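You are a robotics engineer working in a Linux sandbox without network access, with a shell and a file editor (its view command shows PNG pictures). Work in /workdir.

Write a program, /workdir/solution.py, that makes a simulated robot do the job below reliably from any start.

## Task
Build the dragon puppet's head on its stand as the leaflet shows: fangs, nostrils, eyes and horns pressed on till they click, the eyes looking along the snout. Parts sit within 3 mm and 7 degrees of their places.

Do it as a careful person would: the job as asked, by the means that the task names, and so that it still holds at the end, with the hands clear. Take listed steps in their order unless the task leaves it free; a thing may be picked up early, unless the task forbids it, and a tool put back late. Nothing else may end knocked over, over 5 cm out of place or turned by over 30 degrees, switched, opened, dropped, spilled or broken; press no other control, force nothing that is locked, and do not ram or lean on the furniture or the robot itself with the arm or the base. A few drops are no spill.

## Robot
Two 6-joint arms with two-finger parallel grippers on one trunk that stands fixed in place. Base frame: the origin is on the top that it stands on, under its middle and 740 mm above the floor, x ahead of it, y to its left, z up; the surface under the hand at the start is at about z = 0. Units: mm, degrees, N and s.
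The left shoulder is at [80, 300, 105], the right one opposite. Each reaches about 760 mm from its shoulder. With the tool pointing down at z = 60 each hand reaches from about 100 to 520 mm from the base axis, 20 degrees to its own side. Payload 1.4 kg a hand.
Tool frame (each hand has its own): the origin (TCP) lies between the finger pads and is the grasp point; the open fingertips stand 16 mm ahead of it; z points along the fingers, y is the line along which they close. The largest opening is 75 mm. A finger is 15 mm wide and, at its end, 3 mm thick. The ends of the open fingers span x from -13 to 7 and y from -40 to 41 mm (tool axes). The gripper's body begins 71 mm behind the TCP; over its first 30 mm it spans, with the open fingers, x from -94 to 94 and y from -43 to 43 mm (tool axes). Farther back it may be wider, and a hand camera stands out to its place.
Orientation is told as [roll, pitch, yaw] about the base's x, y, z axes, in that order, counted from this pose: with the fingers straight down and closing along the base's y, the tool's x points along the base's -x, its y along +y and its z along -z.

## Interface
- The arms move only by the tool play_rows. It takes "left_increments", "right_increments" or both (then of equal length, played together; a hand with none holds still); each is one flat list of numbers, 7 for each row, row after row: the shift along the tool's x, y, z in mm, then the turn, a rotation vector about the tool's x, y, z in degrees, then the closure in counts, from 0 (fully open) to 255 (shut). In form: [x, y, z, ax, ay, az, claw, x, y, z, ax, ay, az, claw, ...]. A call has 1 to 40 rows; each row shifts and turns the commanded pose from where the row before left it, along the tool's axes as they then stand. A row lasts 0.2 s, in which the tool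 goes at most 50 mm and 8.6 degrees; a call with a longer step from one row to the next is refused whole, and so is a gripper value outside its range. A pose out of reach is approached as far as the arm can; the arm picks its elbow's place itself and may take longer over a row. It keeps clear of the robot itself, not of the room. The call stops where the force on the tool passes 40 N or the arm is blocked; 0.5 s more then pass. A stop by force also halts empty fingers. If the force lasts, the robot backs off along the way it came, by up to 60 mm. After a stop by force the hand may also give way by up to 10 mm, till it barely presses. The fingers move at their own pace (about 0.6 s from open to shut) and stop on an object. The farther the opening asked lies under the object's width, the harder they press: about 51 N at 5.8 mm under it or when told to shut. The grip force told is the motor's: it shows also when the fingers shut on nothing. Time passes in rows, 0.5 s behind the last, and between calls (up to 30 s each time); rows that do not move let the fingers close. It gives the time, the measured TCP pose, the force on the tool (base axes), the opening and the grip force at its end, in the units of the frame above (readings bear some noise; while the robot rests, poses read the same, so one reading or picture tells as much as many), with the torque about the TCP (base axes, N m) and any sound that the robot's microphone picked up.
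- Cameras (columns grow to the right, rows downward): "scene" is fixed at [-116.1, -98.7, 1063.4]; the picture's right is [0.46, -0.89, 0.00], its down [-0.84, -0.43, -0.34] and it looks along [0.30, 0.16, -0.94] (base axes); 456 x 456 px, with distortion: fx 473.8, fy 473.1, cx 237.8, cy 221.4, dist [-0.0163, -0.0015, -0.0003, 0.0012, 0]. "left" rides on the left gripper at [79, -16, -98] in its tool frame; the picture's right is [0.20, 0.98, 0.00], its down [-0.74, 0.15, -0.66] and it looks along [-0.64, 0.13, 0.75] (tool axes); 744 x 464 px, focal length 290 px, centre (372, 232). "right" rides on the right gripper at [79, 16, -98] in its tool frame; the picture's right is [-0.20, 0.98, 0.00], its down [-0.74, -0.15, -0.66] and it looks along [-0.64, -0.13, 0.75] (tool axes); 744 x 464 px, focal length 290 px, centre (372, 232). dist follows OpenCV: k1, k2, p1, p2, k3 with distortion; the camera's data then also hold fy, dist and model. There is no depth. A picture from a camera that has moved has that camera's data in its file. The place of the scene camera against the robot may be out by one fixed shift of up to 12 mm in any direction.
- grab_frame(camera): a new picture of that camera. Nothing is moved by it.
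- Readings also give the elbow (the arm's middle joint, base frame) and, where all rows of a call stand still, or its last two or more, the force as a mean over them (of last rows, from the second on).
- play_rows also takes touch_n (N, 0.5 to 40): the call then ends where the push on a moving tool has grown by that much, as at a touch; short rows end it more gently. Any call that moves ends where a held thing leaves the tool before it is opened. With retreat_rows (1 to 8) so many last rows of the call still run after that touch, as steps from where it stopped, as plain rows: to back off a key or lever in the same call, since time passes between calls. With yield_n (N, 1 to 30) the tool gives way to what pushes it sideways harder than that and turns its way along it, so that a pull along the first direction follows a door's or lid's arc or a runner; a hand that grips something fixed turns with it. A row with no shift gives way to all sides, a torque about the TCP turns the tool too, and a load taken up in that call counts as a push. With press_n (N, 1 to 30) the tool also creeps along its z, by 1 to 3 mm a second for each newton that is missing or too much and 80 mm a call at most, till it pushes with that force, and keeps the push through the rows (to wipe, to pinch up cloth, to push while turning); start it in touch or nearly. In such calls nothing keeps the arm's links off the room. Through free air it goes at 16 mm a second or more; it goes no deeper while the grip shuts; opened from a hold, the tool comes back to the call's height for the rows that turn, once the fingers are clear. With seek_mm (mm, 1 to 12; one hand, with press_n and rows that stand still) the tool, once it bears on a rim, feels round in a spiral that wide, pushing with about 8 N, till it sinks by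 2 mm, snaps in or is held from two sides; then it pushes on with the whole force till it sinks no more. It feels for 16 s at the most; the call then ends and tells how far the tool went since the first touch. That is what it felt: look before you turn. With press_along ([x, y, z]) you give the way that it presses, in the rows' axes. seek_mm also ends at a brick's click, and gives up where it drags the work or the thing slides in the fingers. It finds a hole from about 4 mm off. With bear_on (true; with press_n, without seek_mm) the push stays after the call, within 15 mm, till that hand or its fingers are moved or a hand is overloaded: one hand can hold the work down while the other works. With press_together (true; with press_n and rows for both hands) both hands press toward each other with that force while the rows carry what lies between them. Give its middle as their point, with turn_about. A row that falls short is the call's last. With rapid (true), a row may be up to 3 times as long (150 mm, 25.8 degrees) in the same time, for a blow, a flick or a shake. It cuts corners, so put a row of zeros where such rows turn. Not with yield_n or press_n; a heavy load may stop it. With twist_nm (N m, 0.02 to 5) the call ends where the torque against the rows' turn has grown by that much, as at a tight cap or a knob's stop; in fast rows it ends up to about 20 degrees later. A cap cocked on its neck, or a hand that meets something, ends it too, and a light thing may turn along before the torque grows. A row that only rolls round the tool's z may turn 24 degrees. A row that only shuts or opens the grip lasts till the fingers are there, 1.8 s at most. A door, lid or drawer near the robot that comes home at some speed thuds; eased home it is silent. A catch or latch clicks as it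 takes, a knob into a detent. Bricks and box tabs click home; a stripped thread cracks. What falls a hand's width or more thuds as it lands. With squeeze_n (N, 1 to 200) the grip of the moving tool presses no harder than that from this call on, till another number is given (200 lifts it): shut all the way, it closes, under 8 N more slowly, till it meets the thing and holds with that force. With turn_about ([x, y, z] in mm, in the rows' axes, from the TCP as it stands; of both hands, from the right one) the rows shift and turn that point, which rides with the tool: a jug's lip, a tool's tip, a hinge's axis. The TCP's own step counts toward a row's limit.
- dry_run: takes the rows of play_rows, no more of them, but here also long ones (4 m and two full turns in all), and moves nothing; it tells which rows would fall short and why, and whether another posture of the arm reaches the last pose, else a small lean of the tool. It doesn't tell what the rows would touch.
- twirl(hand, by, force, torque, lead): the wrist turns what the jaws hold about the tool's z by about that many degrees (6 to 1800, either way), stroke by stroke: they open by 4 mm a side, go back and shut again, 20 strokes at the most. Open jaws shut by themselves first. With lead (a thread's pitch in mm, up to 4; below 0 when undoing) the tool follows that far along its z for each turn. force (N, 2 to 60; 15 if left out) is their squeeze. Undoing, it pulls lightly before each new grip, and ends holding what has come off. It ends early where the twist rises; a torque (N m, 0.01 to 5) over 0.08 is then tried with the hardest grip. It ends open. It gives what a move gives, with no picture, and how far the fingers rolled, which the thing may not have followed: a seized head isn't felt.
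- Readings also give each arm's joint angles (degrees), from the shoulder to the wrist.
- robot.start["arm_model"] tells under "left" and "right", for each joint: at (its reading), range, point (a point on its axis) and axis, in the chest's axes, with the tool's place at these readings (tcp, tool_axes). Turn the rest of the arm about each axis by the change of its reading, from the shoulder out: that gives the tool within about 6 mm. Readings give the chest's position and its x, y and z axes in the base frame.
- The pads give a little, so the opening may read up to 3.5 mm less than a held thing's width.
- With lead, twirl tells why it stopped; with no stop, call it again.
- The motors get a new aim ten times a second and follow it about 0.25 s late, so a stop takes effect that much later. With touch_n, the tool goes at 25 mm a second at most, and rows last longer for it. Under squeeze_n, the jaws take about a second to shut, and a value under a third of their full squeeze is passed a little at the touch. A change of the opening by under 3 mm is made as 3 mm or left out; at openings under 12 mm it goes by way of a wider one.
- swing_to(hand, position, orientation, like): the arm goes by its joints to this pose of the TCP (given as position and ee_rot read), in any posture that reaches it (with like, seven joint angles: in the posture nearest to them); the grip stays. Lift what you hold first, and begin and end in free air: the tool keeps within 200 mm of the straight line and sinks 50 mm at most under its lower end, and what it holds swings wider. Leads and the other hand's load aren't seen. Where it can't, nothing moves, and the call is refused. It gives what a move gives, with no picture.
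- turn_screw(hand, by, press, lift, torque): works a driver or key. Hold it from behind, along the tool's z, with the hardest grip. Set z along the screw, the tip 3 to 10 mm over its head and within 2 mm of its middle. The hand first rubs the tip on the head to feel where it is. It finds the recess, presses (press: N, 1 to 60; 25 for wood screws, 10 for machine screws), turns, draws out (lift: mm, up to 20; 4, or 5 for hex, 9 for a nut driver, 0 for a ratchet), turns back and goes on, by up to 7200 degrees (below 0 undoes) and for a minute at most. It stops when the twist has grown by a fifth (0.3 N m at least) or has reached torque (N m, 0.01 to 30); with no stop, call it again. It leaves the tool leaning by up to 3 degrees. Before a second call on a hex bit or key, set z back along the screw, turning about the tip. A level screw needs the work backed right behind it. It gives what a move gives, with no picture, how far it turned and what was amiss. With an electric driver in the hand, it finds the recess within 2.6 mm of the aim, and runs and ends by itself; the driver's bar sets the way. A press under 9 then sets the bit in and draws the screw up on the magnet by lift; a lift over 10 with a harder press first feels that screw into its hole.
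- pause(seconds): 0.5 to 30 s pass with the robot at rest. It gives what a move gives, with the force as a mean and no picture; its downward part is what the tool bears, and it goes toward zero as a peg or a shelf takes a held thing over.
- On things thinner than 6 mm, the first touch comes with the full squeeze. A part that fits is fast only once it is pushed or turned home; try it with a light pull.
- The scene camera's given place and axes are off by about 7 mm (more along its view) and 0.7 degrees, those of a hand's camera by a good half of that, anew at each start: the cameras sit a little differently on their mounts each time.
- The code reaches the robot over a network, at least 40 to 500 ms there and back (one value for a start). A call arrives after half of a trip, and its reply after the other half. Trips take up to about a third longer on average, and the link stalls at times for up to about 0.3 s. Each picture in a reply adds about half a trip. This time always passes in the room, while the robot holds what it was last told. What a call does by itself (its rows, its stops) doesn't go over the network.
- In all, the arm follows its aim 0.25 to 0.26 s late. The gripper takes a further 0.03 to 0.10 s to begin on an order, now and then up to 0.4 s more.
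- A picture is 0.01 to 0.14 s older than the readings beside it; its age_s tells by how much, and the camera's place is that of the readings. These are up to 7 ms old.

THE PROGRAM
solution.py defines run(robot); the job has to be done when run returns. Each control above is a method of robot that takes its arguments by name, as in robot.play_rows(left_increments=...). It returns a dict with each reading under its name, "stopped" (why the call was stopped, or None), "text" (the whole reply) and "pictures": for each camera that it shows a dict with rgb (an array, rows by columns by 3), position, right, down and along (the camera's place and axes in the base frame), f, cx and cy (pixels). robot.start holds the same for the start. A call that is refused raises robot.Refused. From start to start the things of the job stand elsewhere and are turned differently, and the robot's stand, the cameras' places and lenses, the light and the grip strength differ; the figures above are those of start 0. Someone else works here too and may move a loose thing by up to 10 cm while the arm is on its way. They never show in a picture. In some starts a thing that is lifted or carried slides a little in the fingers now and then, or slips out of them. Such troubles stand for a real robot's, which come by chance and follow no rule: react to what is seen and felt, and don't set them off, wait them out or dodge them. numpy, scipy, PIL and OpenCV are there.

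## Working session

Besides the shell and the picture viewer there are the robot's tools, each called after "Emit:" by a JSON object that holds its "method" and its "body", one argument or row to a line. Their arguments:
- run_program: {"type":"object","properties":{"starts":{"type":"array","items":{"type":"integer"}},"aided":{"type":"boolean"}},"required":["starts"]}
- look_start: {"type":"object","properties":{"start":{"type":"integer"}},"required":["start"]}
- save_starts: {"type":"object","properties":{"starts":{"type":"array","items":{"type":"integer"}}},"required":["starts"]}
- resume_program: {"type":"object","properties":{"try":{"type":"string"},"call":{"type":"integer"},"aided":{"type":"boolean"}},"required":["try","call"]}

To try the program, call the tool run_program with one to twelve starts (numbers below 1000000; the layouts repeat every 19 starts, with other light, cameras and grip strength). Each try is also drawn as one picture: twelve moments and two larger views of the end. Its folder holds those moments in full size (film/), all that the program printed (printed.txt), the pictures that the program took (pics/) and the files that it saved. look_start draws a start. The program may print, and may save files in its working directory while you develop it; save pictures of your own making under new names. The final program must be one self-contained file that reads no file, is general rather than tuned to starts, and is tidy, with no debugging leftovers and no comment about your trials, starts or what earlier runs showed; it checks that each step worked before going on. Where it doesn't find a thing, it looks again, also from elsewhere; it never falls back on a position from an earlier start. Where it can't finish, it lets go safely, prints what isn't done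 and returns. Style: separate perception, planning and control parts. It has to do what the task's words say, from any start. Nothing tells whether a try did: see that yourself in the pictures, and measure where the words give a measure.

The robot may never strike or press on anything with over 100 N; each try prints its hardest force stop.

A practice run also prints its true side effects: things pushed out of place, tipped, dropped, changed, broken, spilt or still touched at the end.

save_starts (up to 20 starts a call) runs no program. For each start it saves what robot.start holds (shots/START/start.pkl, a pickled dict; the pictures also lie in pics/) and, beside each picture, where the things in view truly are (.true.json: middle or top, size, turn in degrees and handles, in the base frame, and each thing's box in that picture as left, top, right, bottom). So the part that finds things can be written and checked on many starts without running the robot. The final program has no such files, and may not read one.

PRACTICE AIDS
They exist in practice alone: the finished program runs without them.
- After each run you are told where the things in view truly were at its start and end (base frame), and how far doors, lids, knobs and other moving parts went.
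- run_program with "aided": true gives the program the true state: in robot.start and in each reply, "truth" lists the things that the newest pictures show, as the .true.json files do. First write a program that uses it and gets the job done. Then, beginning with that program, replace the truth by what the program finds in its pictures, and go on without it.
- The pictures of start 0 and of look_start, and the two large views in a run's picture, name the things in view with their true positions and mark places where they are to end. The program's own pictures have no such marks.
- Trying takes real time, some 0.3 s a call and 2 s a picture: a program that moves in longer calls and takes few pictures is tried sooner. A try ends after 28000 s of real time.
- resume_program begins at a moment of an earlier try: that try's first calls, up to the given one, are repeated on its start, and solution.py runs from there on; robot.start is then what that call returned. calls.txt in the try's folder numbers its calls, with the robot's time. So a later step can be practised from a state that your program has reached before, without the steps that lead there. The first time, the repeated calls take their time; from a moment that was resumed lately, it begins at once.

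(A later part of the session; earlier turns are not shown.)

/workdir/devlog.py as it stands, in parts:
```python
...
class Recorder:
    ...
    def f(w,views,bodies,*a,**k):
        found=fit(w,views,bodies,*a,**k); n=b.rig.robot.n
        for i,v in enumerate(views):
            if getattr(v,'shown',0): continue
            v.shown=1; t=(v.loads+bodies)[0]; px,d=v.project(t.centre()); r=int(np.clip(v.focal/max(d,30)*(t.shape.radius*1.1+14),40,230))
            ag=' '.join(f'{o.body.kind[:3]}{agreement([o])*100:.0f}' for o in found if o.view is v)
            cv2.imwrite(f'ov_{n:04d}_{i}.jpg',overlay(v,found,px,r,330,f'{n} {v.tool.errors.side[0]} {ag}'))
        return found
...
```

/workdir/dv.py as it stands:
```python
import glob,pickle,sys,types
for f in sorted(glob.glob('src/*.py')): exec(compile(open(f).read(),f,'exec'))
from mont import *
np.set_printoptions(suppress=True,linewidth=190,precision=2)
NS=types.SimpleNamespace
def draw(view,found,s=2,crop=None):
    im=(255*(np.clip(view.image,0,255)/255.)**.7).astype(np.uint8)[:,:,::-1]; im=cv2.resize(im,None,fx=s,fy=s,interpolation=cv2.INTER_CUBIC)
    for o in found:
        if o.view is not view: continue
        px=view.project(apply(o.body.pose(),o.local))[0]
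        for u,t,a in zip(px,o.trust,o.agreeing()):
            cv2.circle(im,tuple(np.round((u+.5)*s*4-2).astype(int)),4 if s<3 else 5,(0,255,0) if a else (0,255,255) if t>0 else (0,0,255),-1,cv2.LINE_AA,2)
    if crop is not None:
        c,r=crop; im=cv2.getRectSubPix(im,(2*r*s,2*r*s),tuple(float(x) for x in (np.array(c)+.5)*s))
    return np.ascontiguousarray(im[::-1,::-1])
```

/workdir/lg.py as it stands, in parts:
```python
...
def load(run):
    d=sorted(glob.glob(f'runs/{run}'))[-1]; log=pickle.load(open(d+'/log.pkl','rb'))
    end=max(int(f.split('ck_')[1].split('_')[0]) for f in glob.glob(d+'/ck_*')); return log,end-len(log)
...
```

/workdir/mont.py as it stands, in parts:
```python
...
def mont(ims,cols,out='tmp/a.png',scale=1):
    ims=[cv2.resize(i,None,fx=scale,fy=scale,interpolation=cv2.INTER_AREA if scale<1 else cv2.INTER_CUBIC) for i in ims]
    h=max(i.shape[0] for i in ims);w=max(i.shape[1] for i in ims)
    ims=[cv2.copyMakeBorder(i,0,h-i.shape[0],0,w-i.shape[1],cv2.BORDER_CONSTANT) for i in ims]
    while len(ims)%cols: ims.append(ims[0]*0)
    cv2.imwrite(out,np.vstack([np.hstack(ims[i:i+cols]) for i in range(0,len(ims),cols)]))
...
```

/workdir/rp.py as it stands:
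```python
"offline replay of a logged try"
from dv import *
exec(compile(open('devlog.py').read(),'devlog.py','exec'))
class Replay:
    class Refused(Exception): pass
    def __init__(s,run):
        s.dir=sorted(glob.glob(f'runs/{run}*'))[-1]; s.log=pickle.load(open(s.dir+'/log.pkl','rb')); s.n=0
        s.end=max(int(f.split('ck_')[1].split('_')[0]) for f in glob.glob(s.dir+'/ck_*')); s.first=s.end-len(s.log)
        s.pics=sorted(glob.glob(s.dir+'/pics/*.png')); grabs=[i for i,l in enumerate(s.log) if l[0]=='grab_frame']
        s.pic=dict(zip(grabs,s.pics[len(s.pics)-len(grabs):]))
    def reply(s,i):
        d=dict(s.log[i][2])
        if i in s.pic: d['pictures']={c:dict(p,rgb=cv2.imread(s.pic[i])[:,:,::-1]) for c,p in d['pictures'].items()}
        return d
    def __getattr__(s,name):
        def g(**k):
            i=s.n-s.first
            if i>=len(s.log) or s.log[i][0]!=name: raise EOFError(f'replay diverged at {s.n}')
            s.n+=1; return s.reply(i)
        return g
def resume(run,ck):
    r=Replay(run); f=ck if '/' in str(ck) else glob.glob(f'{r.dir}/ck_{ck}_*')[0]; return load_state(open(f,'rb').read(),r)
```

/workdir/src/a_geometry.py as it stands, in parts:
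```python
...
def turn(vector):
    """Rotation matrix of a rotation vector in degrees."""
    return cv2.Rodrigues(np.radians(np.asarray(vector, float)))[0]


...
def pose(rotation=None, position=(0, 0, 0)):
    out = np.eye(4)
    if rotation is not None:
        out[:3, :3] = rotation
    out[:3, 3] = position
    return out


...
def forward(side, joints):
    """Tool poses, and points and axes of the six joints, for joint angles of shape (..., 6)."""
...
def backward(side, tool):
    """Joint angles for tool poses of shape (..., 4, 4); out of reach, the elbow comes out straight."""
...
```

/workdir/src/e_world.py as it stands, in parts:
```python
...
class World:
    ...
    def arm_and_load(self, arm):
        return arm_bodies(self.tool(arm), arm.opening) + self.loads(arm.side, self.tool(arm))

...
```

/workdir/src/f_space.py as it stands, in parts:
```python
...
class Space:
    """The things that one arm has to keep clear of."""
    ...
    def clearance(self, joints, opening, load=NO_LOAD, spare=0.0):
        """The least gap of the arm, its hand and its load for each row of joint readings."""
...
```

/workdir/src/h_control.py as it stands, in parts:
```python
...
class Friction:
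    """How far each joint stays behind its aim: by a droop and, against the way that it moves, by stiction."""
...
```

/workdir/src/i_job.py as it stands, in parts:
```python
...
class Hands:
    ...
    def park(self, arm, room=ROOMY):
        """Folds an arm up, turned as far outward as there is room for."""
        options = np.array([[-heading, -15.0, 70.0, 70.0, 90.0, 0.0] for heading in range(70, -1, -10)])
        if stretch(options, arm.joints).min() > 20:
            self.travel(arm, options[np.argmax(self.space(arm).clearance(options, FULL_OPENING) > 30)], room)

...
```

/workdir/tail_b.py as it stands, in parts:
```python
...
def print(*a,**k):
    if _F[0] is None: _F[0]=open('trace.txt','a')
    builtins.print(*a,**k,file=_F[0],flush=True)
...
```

View /workdir/tmp/a.png

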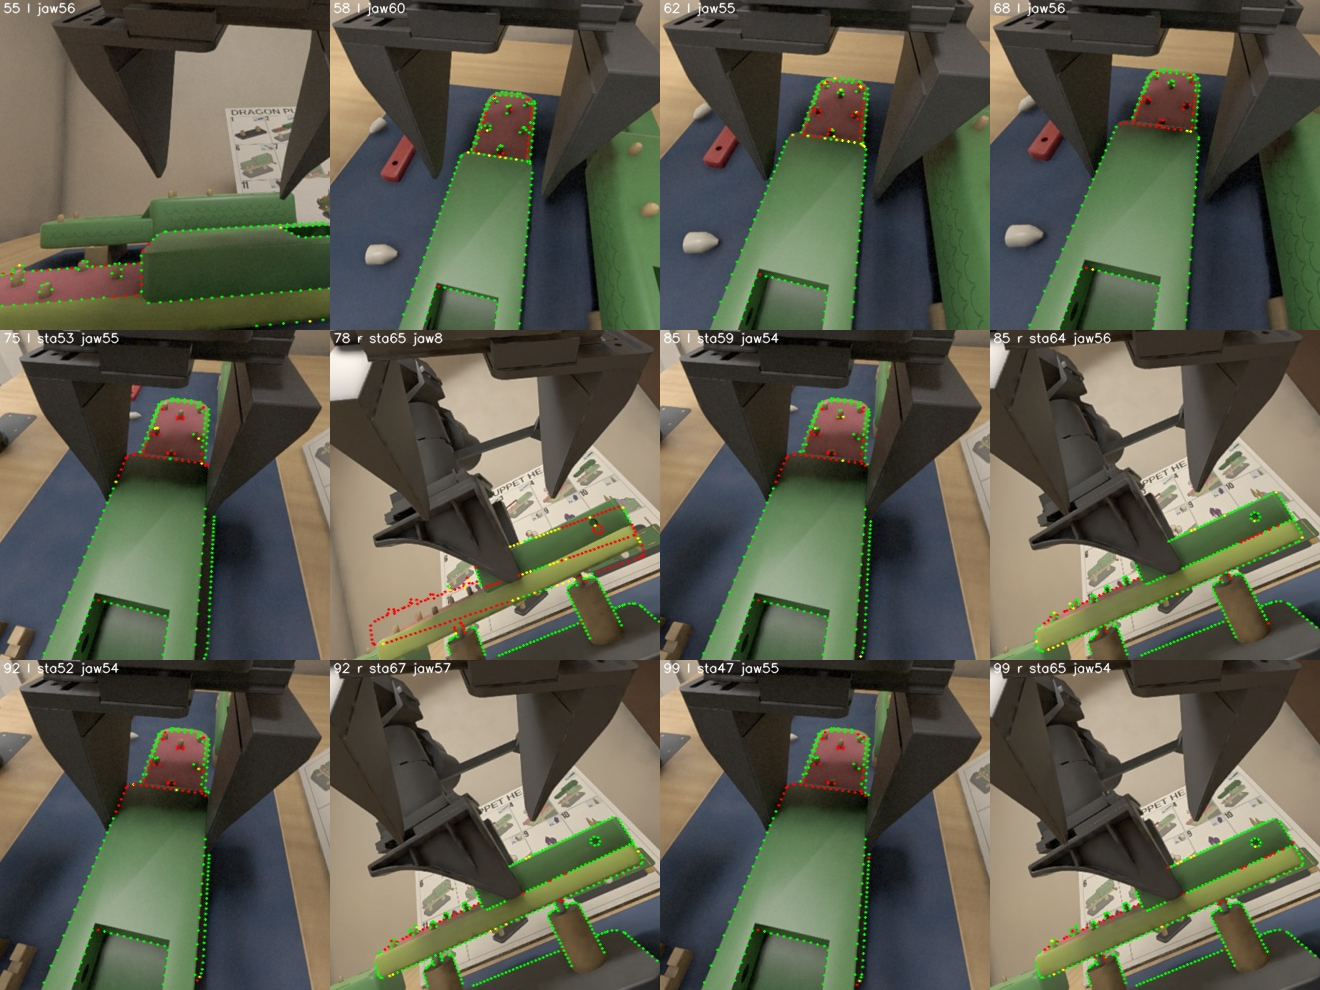

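```bash
cd /workdir
cat > q1.py <<'EOF'
from rp import *
import lg
def rows_path(side,aim,k):
    t=forward(side,aim)[0]; out=[]
    for r in np.array(k[side+'_increments']).reshape(-1,7): t=t@pose(turn(r[3:6]),r[:3]); out.append(backward(side,t))
    return np.array(out)
if __name__=='__main__':
    b,_=resume('025_start16',103); log,f=lg.load('025_start16'); w=b.world; a=b.arms['right']
    P=rows_path('right',a.aim,log[103][1]); other=w.arm_and_load(b.arms['left'])
    print('left',b.arms['left'].joints.round(),b.arms['left'].friction.state.T.round(2))
    for i in range(0,18): print(i+1,P[i].round(),forward('right',P[i])[0][:3,3].round(),[round(Space(w.errors['right'],[x]).clearance(P[i],75.)[0]) for x in other])
    print(log[103][2]['right_joint angles'])
EOF
python3 q1.py; ls runs/025_start16/film; cat runs/025_start16/calls.txt | sed -n 102,106p | cut -c1-150
```

```text
left [ 15.   9.  98.  70.  86. 107.] [[-0.3 -0.3 -0.7 -0.4 -1.  -0.3]
 [ 0.1  0.3  0.2  0.5  0.4  0.1]]
1 [ 76.  17. 101.   5. 136.  37.] [283. 154. 149.] [30, 30, 30, 30, 30, 30, 30, 30]
2 [ 74.  17. 101.   6. 136.  36.] [293. 149. 153.] [30, 30, 30, 30, 30, 30, 30, 30]
3 [ 71.  16. 100.   7. 135.  36.] [312. 138. 161.] [12, 30, 23, 30, 30, 30, 30, 30]
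4 [ 67.  15.  99.   9. 133.  34.] [343. 117. 175.] [-3, 30, 0, 30, 30, 30, 27, 30]
5 [ 62.  13.  97.  12. 131.  33.] [373.  92. 190.] [27, 30, 22, 30, 30, 30, -5, 30]
6 [ 57.  12.  96.  14. 129.  31.] [401.  64. 204.] [30, 30, 30, 30, 30, 30, -7, 30]
7 [ 52.  10.  94.  17. 127.  30.] [426.  34. 219.] [30, 30, 30, 30, 30, 30, -10, 30]
8 [ 47.   9.  92.  19. 125.  28.] [447.   1. 233.] [30, 30, 30, 30, 30, 30, 18, 30]
9 [ 42.   7.  91.  21. 123.  27.] [465. -34. 248.] [30, 30, 30, 30, 30, 30, 30, 30]
10 [ 37.   6.  89.  24. 122.  25.] [480. -70. 263.] [30, 30, 30, 30, 30, 30, 30, 30]
11 [ 32.   4.  88.  27. 120.  24.] [ 490. -108.  278.] [30, 30, 30, 30, 30, 30, 30, 30]
12 [ 27.   3.  86.  29. 118.  22.] [ 497. -147.  292.] [30, 30, 30, 30, 30, 30, 30, 30]
13 [ 22.   1.  84.  32. 116.  21.] [ 500. -186.  307.] [30, 30, 30, 30, 30, 30, 30, 30]
14 [ 17.  -1.  83.  34. 114.  19.] [ 498. -225.  321.] [30, 30, 30, 30, 30, 30, 30, 30]
15 [ 11.  -2.  81.  37. 111.  18.] [ 491. -264.  336.] [30, 30, 30, 30, 30, 30, 30, 30]
16 [  6.  -4.  79.  40. 109.  16.] [ 481. -302.  350.] [30, 30, 30, 30, 30, 30, 30, 30]
17 [  0.  -6.  78.  43. 107.  14.] [ 466. -338.  364.] [30, 30, 30, 30, 30, 30, 30, 30]
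18 [ -6.  -7.  76.  45. 105.  13.] [ 446. -372.  378.] [30, 30, 30, 30, 30, 30, 30, 30]
[38.8, 6.5, 0.0, 88.1, 28.0, 84.5, 22.3]
00_0s.png
01_21s.png
02_38s.png
03_68s.png
04_96s.png
05_118s.png
06_180s.png
07_221s.png
08_261s.png
09_343s.png
10_414s.png
11_469s.png
102 262.7 s play_rows
103 264.8 s play_rows
104 268.2 s play_rows
105 274.2 s play_rows
106 280.1 s play_rows
```

```bash
cd /workdir && for k in 7 13 17; do echo == $k; cat runs/025_start$k/trace.txt | cut -c1-150 | head -24; done
```

```text
== 7
[47] SWEPT 22
  missing {}
REVIEW jaw65/1.0 jaw58/1.0
[54] jaw left seat 0.2 lean 15 15 w 52.0 66.0 at [335. 374.   8.] to [359.  90.  64.]
[84]   aligned [-0.3  0.6 13.4] [0.1 0.  0. ] F [-0.  0. -2.] 
[86]   lowered [ 0.  -0.4  0. ] [-0.1  0.1  0.1] F [ 2. -2.  2.] 
CHECK jaw 0.54 [ 0. -0.  0.] [-0.2  0.4 -0. ] [-0.   0.3  0.2 -5.3  1.2 -0.5]
REVIEW tongue66/1.0
[97] tongue left seat 4.0 lean 7 0 w 15.8 24.8 at [246. 426.  18.] to [358. 166.  91.]
tongue: the tongue is not in the grip
REVIEW tongue73/1.0
[117] tongue left seat 4.2 lean 5 0 w 15.8 24.8 at [247. 426.  18.] to [358. 166.  91.]
tongue: the tongue is not in the grip
REVIEW tongue28/1.0 tongue38/1.0
[144] tongue left seat 5.7 lean 6 0 w 15.8 29.8 at [238. 427.   8.] to [358. 166.  82.]
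tongue: the tongue is not in the grip
REVIEW tongue72/1.0
[165] tongue left seat 3.9 lean 1 0 w 15.8 24.8 at [239. 425.  18.] to [358. 166.  91.]
tongue: the tongue is not in the grip
REVIEW tongue77/1.0
[188] tongue left seat 4.1 lean 2 2 w 15.8 24.8 at [238. 426.  17.] to [358. 166.  91.]
[202] EVENT None stopped in row 4 (left hand): the held thing left the tool; the commanded pose is now the measured one
tongue: the left arm was stopped: stopped in row 4 (left hand): the held thing left the tool; the commanded pose is now the measured one
[202] LOST left [240. 399.  34.]
== 13
[48] SWEPT 22
  missing {'eye': 1}
REVIEW jaw65/1.0
[55] jaw left seat 0.2 lean 18 17 w 52.0 66.0 at [337. 368.   9.] to [364.  83.  64.]
[88]   aligned [-0.   0.4 12.9] [0.2 0.1 0. ] F [ 0.  0. -3.] 
[90]   lowered [-0.3  0.4  0.3] [0.1 0.  0. ] F [ 1.  0. -0.] 
CHECK jaw 0.56 [ 0.5 -0.3  0.2] [-0.2 -0.4 -0.7] [-0.4 -0.1 -0.2 -1.1  0.3  0.8]
REVIEW tongue78/1.0
[103] tongue left seat 3.5 lean 1 0 w 15.8 24.8 at [247. 420.  19.] to [363. 160.  91.]
[143] EVENT None stopped in row 3 (left hand): the force on the tool passed its limit at 40 N (the readings are from after the stop); the commanded po
tongue: the left arm was stopped: stopped in row 3 (left hand): the force on the tool passed its limit at 40 N (the readings are from after the stop);
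[143] tongue left seat 0.7 lean 6 3 w 15.8 24.8 at [371. 164.  88.] to [361. 158.  89.]
[146] EVENT None stopped in row 9 (left hand): the force on the tool passed its limit at 43 N (the readings are from after the stop); the commanded po
tongue: the left arm was stopped: stopped in row 9 (left hand): the force on the tool passed its limit at 43 N (the readings are from after the stop);
[146] tongue left ground 4.2 lean 9 4 w 15.8 24.8 at [379. 168.  98.] to [315. 413.  18.]
[147] EVENT None stopped in row 23 (left hand): the force on the tool passed its limit at 42 N (the readings are from after the stop); the commanded p
tongue: the left arm was stopped: stopped in row 23 (left hand): the force on the tool passed its limit at 42 N (the readings are from after the stop)
[147] tongue left ground 4.1 lean 9 4 w 15.8 24.8 at [379. 168.  98.] to [284. 443.  18.]
tongue: play_rows was refused: row 1 steps farther than a row can; nothing moved
[149] tongue left ground 4.2 lean 24 4 w 15.8 24.8 at [267. 341.  12.] to [345. 369.  18.]
tongue: play_rows was refused: row 1 steps farther than a row can; nothing moved
[151] tongue left ground 4.2 lean 28 8 w 15.8 24.8 at [348. 274.  12.] to [285. 383.  18.]
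tongue: play_rows was refused: row 1 steps farther than a row can; nothing moved
[154] tongue left hand 8.5 lean 16 94 w 15.8 24.8 at [312. 305.  52.] to [332.  37. 233.]
== 17
[48] SWEPT 22
  missing {}
REVIEW jaw63/1.0 jaw63/1.0
[55] jaw left seat 0.2 lean 19 18 w 52.0 66.0 at [353. 366.   9.] to [379.  81.  64.]
[79]   aligned [-0.4  0.2 12.4] [-0.   0.1  0.2] F [ 1. -0. -1.] 
[81]   lowered [-0.4  0.1  0.5] [-0.1  0.1  0.2] F [-0.  0.  0.] 
CHECK jaw 0.55 [-0.  -0.1 -0. ] [-0.3  0.7 -0.3] [-0.   0.5 -0.3 -0.6  0.4 -0.2]
REVIEW tongue70/1.0
[94] tongue left seat 3.5 lean 10 10 w 15.8 24.8 at [263. 418.  19.] to [380. 158.  91.]
[129] EVENT None stopped in row 6 (left hand): the force on the tool passed its limit at 42 N (the readings are from after the stop); the commanded po
tongue: the left arm was stopped: stopped in row 6 (left hand): the force on the tool passed its limit at 42 N (the readings are from after the stop);
[129] tongue left seat 0.5 lean 10 9 w 15.8 24.8 at [386. 155.  91.] to [379. 156.  91.]
[132] EVENT None stopped in row 7 (left hand): the force on the tool passed its limit at 42 N (the readings are from after the stop); the commanded po
tongue: the left arm was stopped: stopped in row 7 (left hand): the force on the tool passed its limit at 42 N (the readings are from after the stop);
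[132] tongue left ground 4.4 lean 12 9 w 15.8 24.8 at [388. 151.  97.] to [346. 381.  18.]
REVIEW tongue65/-1.0 tongue69/1.0
[149] tongue left seat 3.5 lean 10 9 w 15.8 24.8 at [364. 383.  19.] to [379. 156.  91.]
[183] EVENT None stopped in row 5 (left hand): the force on the tool passed its limit at 43 N (the readings are from after the stop); the commanded po
tongue: the left arm was stopped: stopped in row 5 (left hand): the force on the tool passed its limit at 43 N (the readings are from after the stop);
[183] tongue left seat 0.7 lean 13 11 w 15.8 24.8 at [380. 150.  92.] to [379. 156.  91.]
[186] EVENT None stopped in row 7 (left hand): the force on the tool passed its limit at 44 N (the readings are from after the stop); the commanded po
tongue: the left arm was stopped: stopped in row 7 (left hand): the force on the tool passed its limit at 44 N (the readings are from after the stop);
[186] tongue left ground 4.6 lean 14 11 w 15.8 24.8 at [378. 149.  99.] to [346. 336.  18.]
tongue: play_rows was refused: row 1 steps farther than a row can; nothing moved
```

```bash
cd /workdir && python3 lg.py 025_start7 98 109; python3 lg.py 025_start7 90 205 tongue;  python3 lg.py 025_start17 104 129; python3 - <<'EOF'
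import glob,cv2
from mont import mont
def fs(run,lo,hi): return [f for f in sorted(glob.glob(f'runs/{run}/ov_*.jpg')) if lo<=int(f.split('ov_')[1][:4])<=hi]
F=fs('025_start7',98,110)[-2:]+fs('025_start7',190,202)[-2:]+fs('025_start17',104,129)[:4]+fs('025_start13',118,143)[-4:]
mont([cv2.imread(f) for f in F],4)
EOF
```

```text
98 l 3 0mm [256.7 437.2  76.5] o 24.9 F [-1.  0.  2.]   
99 l 30 107mm [258.3 414.6  61.7] o 24.9 F [-1.  0.  0.]   
100 pic l
101 l 16 26mm [251.8 416.4  49.5] o 24.9 F [ 0. -0. -0.]   
102 l 5 3mm [254.5 419.2  49.2] o 24.9 F [-0.  0.  0.]   
103 l 4 2mm [254.  418.   49.1] o 24.9 F [-0.  1.  0.]   
104 l 4 1mm [253.7 418.1  49.2] o 24.9 F [-1.  0.  0.]   
105 pic l
106 l 9 16mm [252.9 419.3  36.5] o 24.9 F [-1.  1.  0.]   
107 pic l
108 l 3 0mm [253.1 419.6  36.3] o 0.0 F [-0. -0.  1.]   
109 l 3 0mm [252.2 419.6  36.1] o 24.9 F [-0.  0.  1.]   
90 tongue [255. 425.  14.]y-90.0t0
135 tongue [248. 425.  14.]y-89.0t0
201 tongue [250. 426.  14.]y-89.0t1
202 tongue [247. 426.  14.]y-88.0t0
104 l 4 1mm [255.4 394.8  31.8] o 24.8 F [ 1. -1. -0.]   
105 l 5 1mm [255.5 394.7  31.2] o 24.8 F [-1. -1.  0.]   
106 l 4 2mm [256.7 394.5  32.7] o 24.8 F [ 0.  1. -1.]   
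107 pic l
108 l 4 3mm [256.4 393.9  31.4] o 24.8 F [-0. -0. -0.]   
109 l 4 2mm [255.9 394.2  32. ] o 24.8 F [ 1. -1. -1.]   
110 l 4 1mm [256.1 394.2  32. ] o 24.8 F [-1. -1. -0.]   
111 l 3 0mm [256.2 394.1  32. ] o 14.9 F [-1. -0.  1.]   
112 l 11 23mm [256.3 393.7  53.9] o 14.9 F [ 0. -0. -1.]   
113 l 33 606mm [375.3 139.7 110.6] o 14.9 F [ 1.  4. 14.]   
114 pic l
115 r 40 1044mm [300.8 126.9 172.4] o 75.1 F [-2. -4. -0.]   
116 r 2 0mm [300.6 126.9 172.4] o 75.1 F [-0. -0.  0.]   
117 pic r
118 l 10 23mm [376.4 137.9 109.6] o 14.9 F [-1.  8. 19.]   
119 l 11 21mm [376.  134.  105.3] o 14.9 F [-2.  8. 24.]   
120 l 8 15mm [374.2 132.4 103.5] o 14.9 F [-1.  8. 24.]   
121 l 8 13mm [374.1 131.9 103.2] o 14.9 F [-2.  9. 27.]   
122 l 7 12mm [374.4 131.5 102.7] o 14.9 F [-2. 10. 28.]   
123 pic l
124 pic r
125 l 8 14mm [374.5 131.1 102.3] o 14.9 F [-0. 10. 30.]   
126 l 7 12mm [374.6 130.6 102. ] o 14.9 F [-0. 11. 31.]   
127 l 7 12mm [374.6 130.2 101.7] o 14.9 F [ 0. 10. 33.]   
128 l 7 12mm [374.3 129.5 101.1] o 14.9 F [ 1. 11. 37.]   
129 l 7 12mm [377.5 127.9 109.5] o 14.9 F [0. 0. 2.]  stopped in row 6 (left hand): the force on the tool passed i 
```

View /workdir/tmp/a.png

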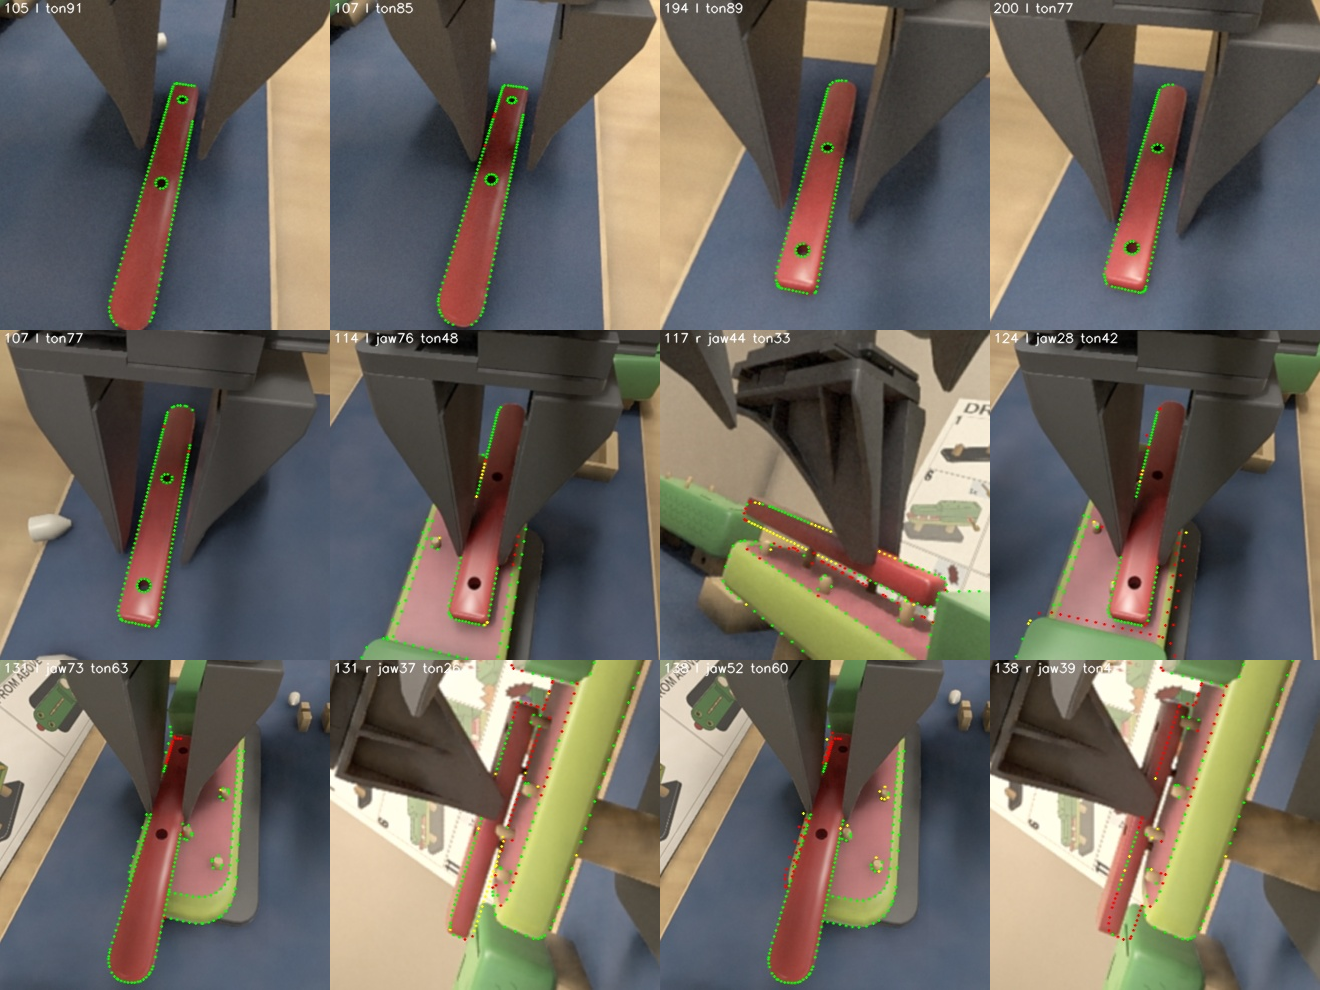

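```bash
cd /workdir && wc -l src/* && cat src/h_control.py
```

```text
   220 src/a_geometry.py
   149 src/b_solids.py
   247 src/c_kit.py
   402 src/d_fitting.py
   243 src/d_search.py
   358 src/e_world.py
   280 src/f_space.py
   437 src/g_grasping.py
   142 src/h_control.py
   456 src/i_job.py
  2934 total


# ======================================================================
# Control
# ======================================================================

STICTION = np.array([0.07, 0.13, 0.13, 0.1, 0.1, 0.1])


class Rig:
    """The robot, with the newest readings of both arms and all that it has heard."""

    def __init__(self, robot):
        self.robot, self.sounds = robot, []
        self.arms = {side: Arm(self, side, robot.start) for side in SIDES}

    def call(self, control, **arguments):
        try:
            reply = getattr(self.robot, control)(**arguments)
        except self.robot.Refused as refusal:
            raise Trouble(f"{control} was refused: {refusal}") from refusal
        for arm in self.arms.values():
            arm.read(reply)
        self.sounds += [reply["heard"]] if reply.get("heard") else []
        return reply

    def picture(self, camera):
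        return self.robot.grab_frame(camera=camera)["pictures"][camera]


class Friction:
    """How far each joint stays behind its aim: by a droop and, against the way that it moves, by stiction."""

    def __init__(self):
        self.state = np.c_[np.zeros(6), STICTION]
        self.covariance = np.tile(np.diag([0.6, 0.04]) ** 2, (6, 1, 1))

    def lag(self, ways):
        return self.state[:, 0] + ways * self.state[:, 1]

    def doubt(self, spread):
        self.covariance += np.diag([spread, 0.01]) ** 2

    def learn(self, ways, lags):
        rows = np.c_[np.abs(ways), ways]
        spread = (self.covariance * rows[:, None]).sum(-1)
        gain = spread / ((rows * spread).sum(1) + (STICTION * 0.8) ** 2)[:, None]
        self.state += gain * (lags - self.lag(ways))[:, None]
        self.state[:, 1] = np.clip(self.state[:, 1], 0.02, 0.8)
        self.covariance -= gain[:, :, None] * spread[:, None]


def ways_of(steps, least):
    return np.sign(steps) * (np.abs(steps) > least)


class Arm:
    """One arm, driven by its joint angles. aim is where the motors were last told to go."""

    def __init__(self, rig, side, start):
        self.rig, self.side = rig, side
        self.joints = backward(side, read_pose(start, side))
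        self.aim, self.turned_at = self.joints.copy(), self.joints.copy()
        self.headings, self.claw, self.friction = np.zeros(6), 0.0, Friction()
        self.read(start)

    def read(self, reply):
        self.opening, self.force = reply[self.side + "_opening"], np.array(reply[self.side + "_contact_force"])
        self.joints = backward(self.side, read_pose(reply, self.side))
        step = self.joints - self.turned_at
        moved = np.abs(step) > 0.07
        self.headings = np.where(moved, np.clip(self.headings + step / 0.12, -1, 1), self.headings)
        self.turned_at = np.where(moved, self.joints, self.turned_at)

    def play(self, aims, rest=0, **options):
        """Sends one row for each aim, then rows at rest. A stop leaves the aim about where the arm is, and is Trouble."""
        aims = np.clip(np.vstack([aims] + [aims[-1]] * rest), JOINT_LOW - [0, 0, 8, 0, 6, 0], JOINT_HIGH + [0, 0, 0, 0, 6, 0])
        for first in range(0, len(aims), 40):
            tools = forward(self.side, np.vstack([self.aim, aims[first:first + 40]]))[0]
            steps = np.linalg.inv(tools[:-1]) @ tools[1:]
            rows = np.c_[steps[:, :3, 3], turn_vector(steps), np.full(len(steps), self.claw)]
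            reply = self.rig.call("play_rows", **{self.side + "_increments": rows.ravel().tolist()}, **options)
            self.aim = aims[first:first + 40][-1]
            if reply["stopped"] or "out of reach" in reply["text"]:
                self.aim = self.joints.copy()
                if reply["stopped"]:
                    raise Trouble(f"the {self.side} arm was stopped: {reply['stopped']}")
                raise OutOfReach(f"a pose is out of the {self.side} arm's reach")

    def paced(self, start, end, step, easing=0.0):
        """Aims from start to end, at most step (mm) apart and closer near the ends."""
        fine = between(start, end, 2.0)
        tools = forward(self.side, fine)[0]
        relative = np.linalg.inv(tools[:-1]) @ tools[1:]
        length = np.max([norm(relative[:, :3, 3]), norm(turn_vector(relative)) * 5.5,
                         stretch(fine[:-1], fine[1:]) * 0.6], 0) + 1e-9
        along = np.cumsum(length) - length / 2
        pace = np.minimum(step, 4 + easing * np.minimum(along, along[-1] - along)) if easing else step
        clock = np.r_[0, np.cumsum(length / pace)]
        shares = np.interp(np.linspace(0, clock[-1], math.ceil(clock[-1]) + 1)[1:], clock, np.linspace(0, 1, len(fine)))
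        return start + (end - start) * shares[:, None]

    def follow(self, path, step=42.0):
        """Goes along the corners of a path of the joints and comes to rest."""
        ways = ways_of(np.diff(path, axis=0), 0.4)
        corners = [self.aim] + [joints + self.friction.lag(way) for joints, way in zip(path[1:], ways)]
        self.play(np.vstack([self.paced(a, b, step, 0.7) for a, b in zip(corners, corners[1:])]), rest=2)
        self.headings = np.where(ways[-1] != 0, ways[-1], self.headings)
        self.friction.doubt(0.3)
        self.friction.learn(ways[-1], self.aim - self.joints)

    def glide(self, path, free=True):
        """Goes through closely spaced postures, making up for friction. Only in free air does it learn about that."""
        ways, anchor, aims = np.zeros(6), self.joints, []
        for joints in path:
            moving = np.abs(joints - anchor) > 0.03
            ways, anchor = np.where(moving, np.sign(joints - anchor), ways), np.where(moving, joints, anchor)
            aims.append(joints + self.friction.lag(ways))
        way = stretch(self.joints, path[-1])
        self.play(np.array(aims), rest=3)
        if free:
            self.friction.doubt(0.04 + 0.002 * way)
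            self.friction.learn(ways, self.aim - self.joints)

    def settle(self, joints, within, tries=4):
        """Corrects till the tool is within so many mm of where these joints put it."""
        for _ in range(tries):
            now, goal = forward(self.side, np.array([self.joints, joints]))[0]
            if norm((goal - now)[:3, 3] * [1, 1, 0.5]) < within and gap(now, goal)[1] < 0.3 + within:
                break
            self.glide(between(self.joints, joints, 3.0)[1:])

    def push(self, joints, beyond):
        """Aims beyond a posture, so that the soft joints push."""
        self.play(self.paced(self.aim, joints + beyond + self.friction.lag(np.tanh(beyond / 0.3)), 4.0), rest=2)

    def holds(self, width):
        return max(width - 4.5, 1.0) < self.opening < width + 2.0

    def grip(self, opening, **options):
        self.claw = float(np.clip(255 * (1 - opening / FULL_OPENING), 0, 255))
        self.play(self.aim[None], rest=2, **options)
```

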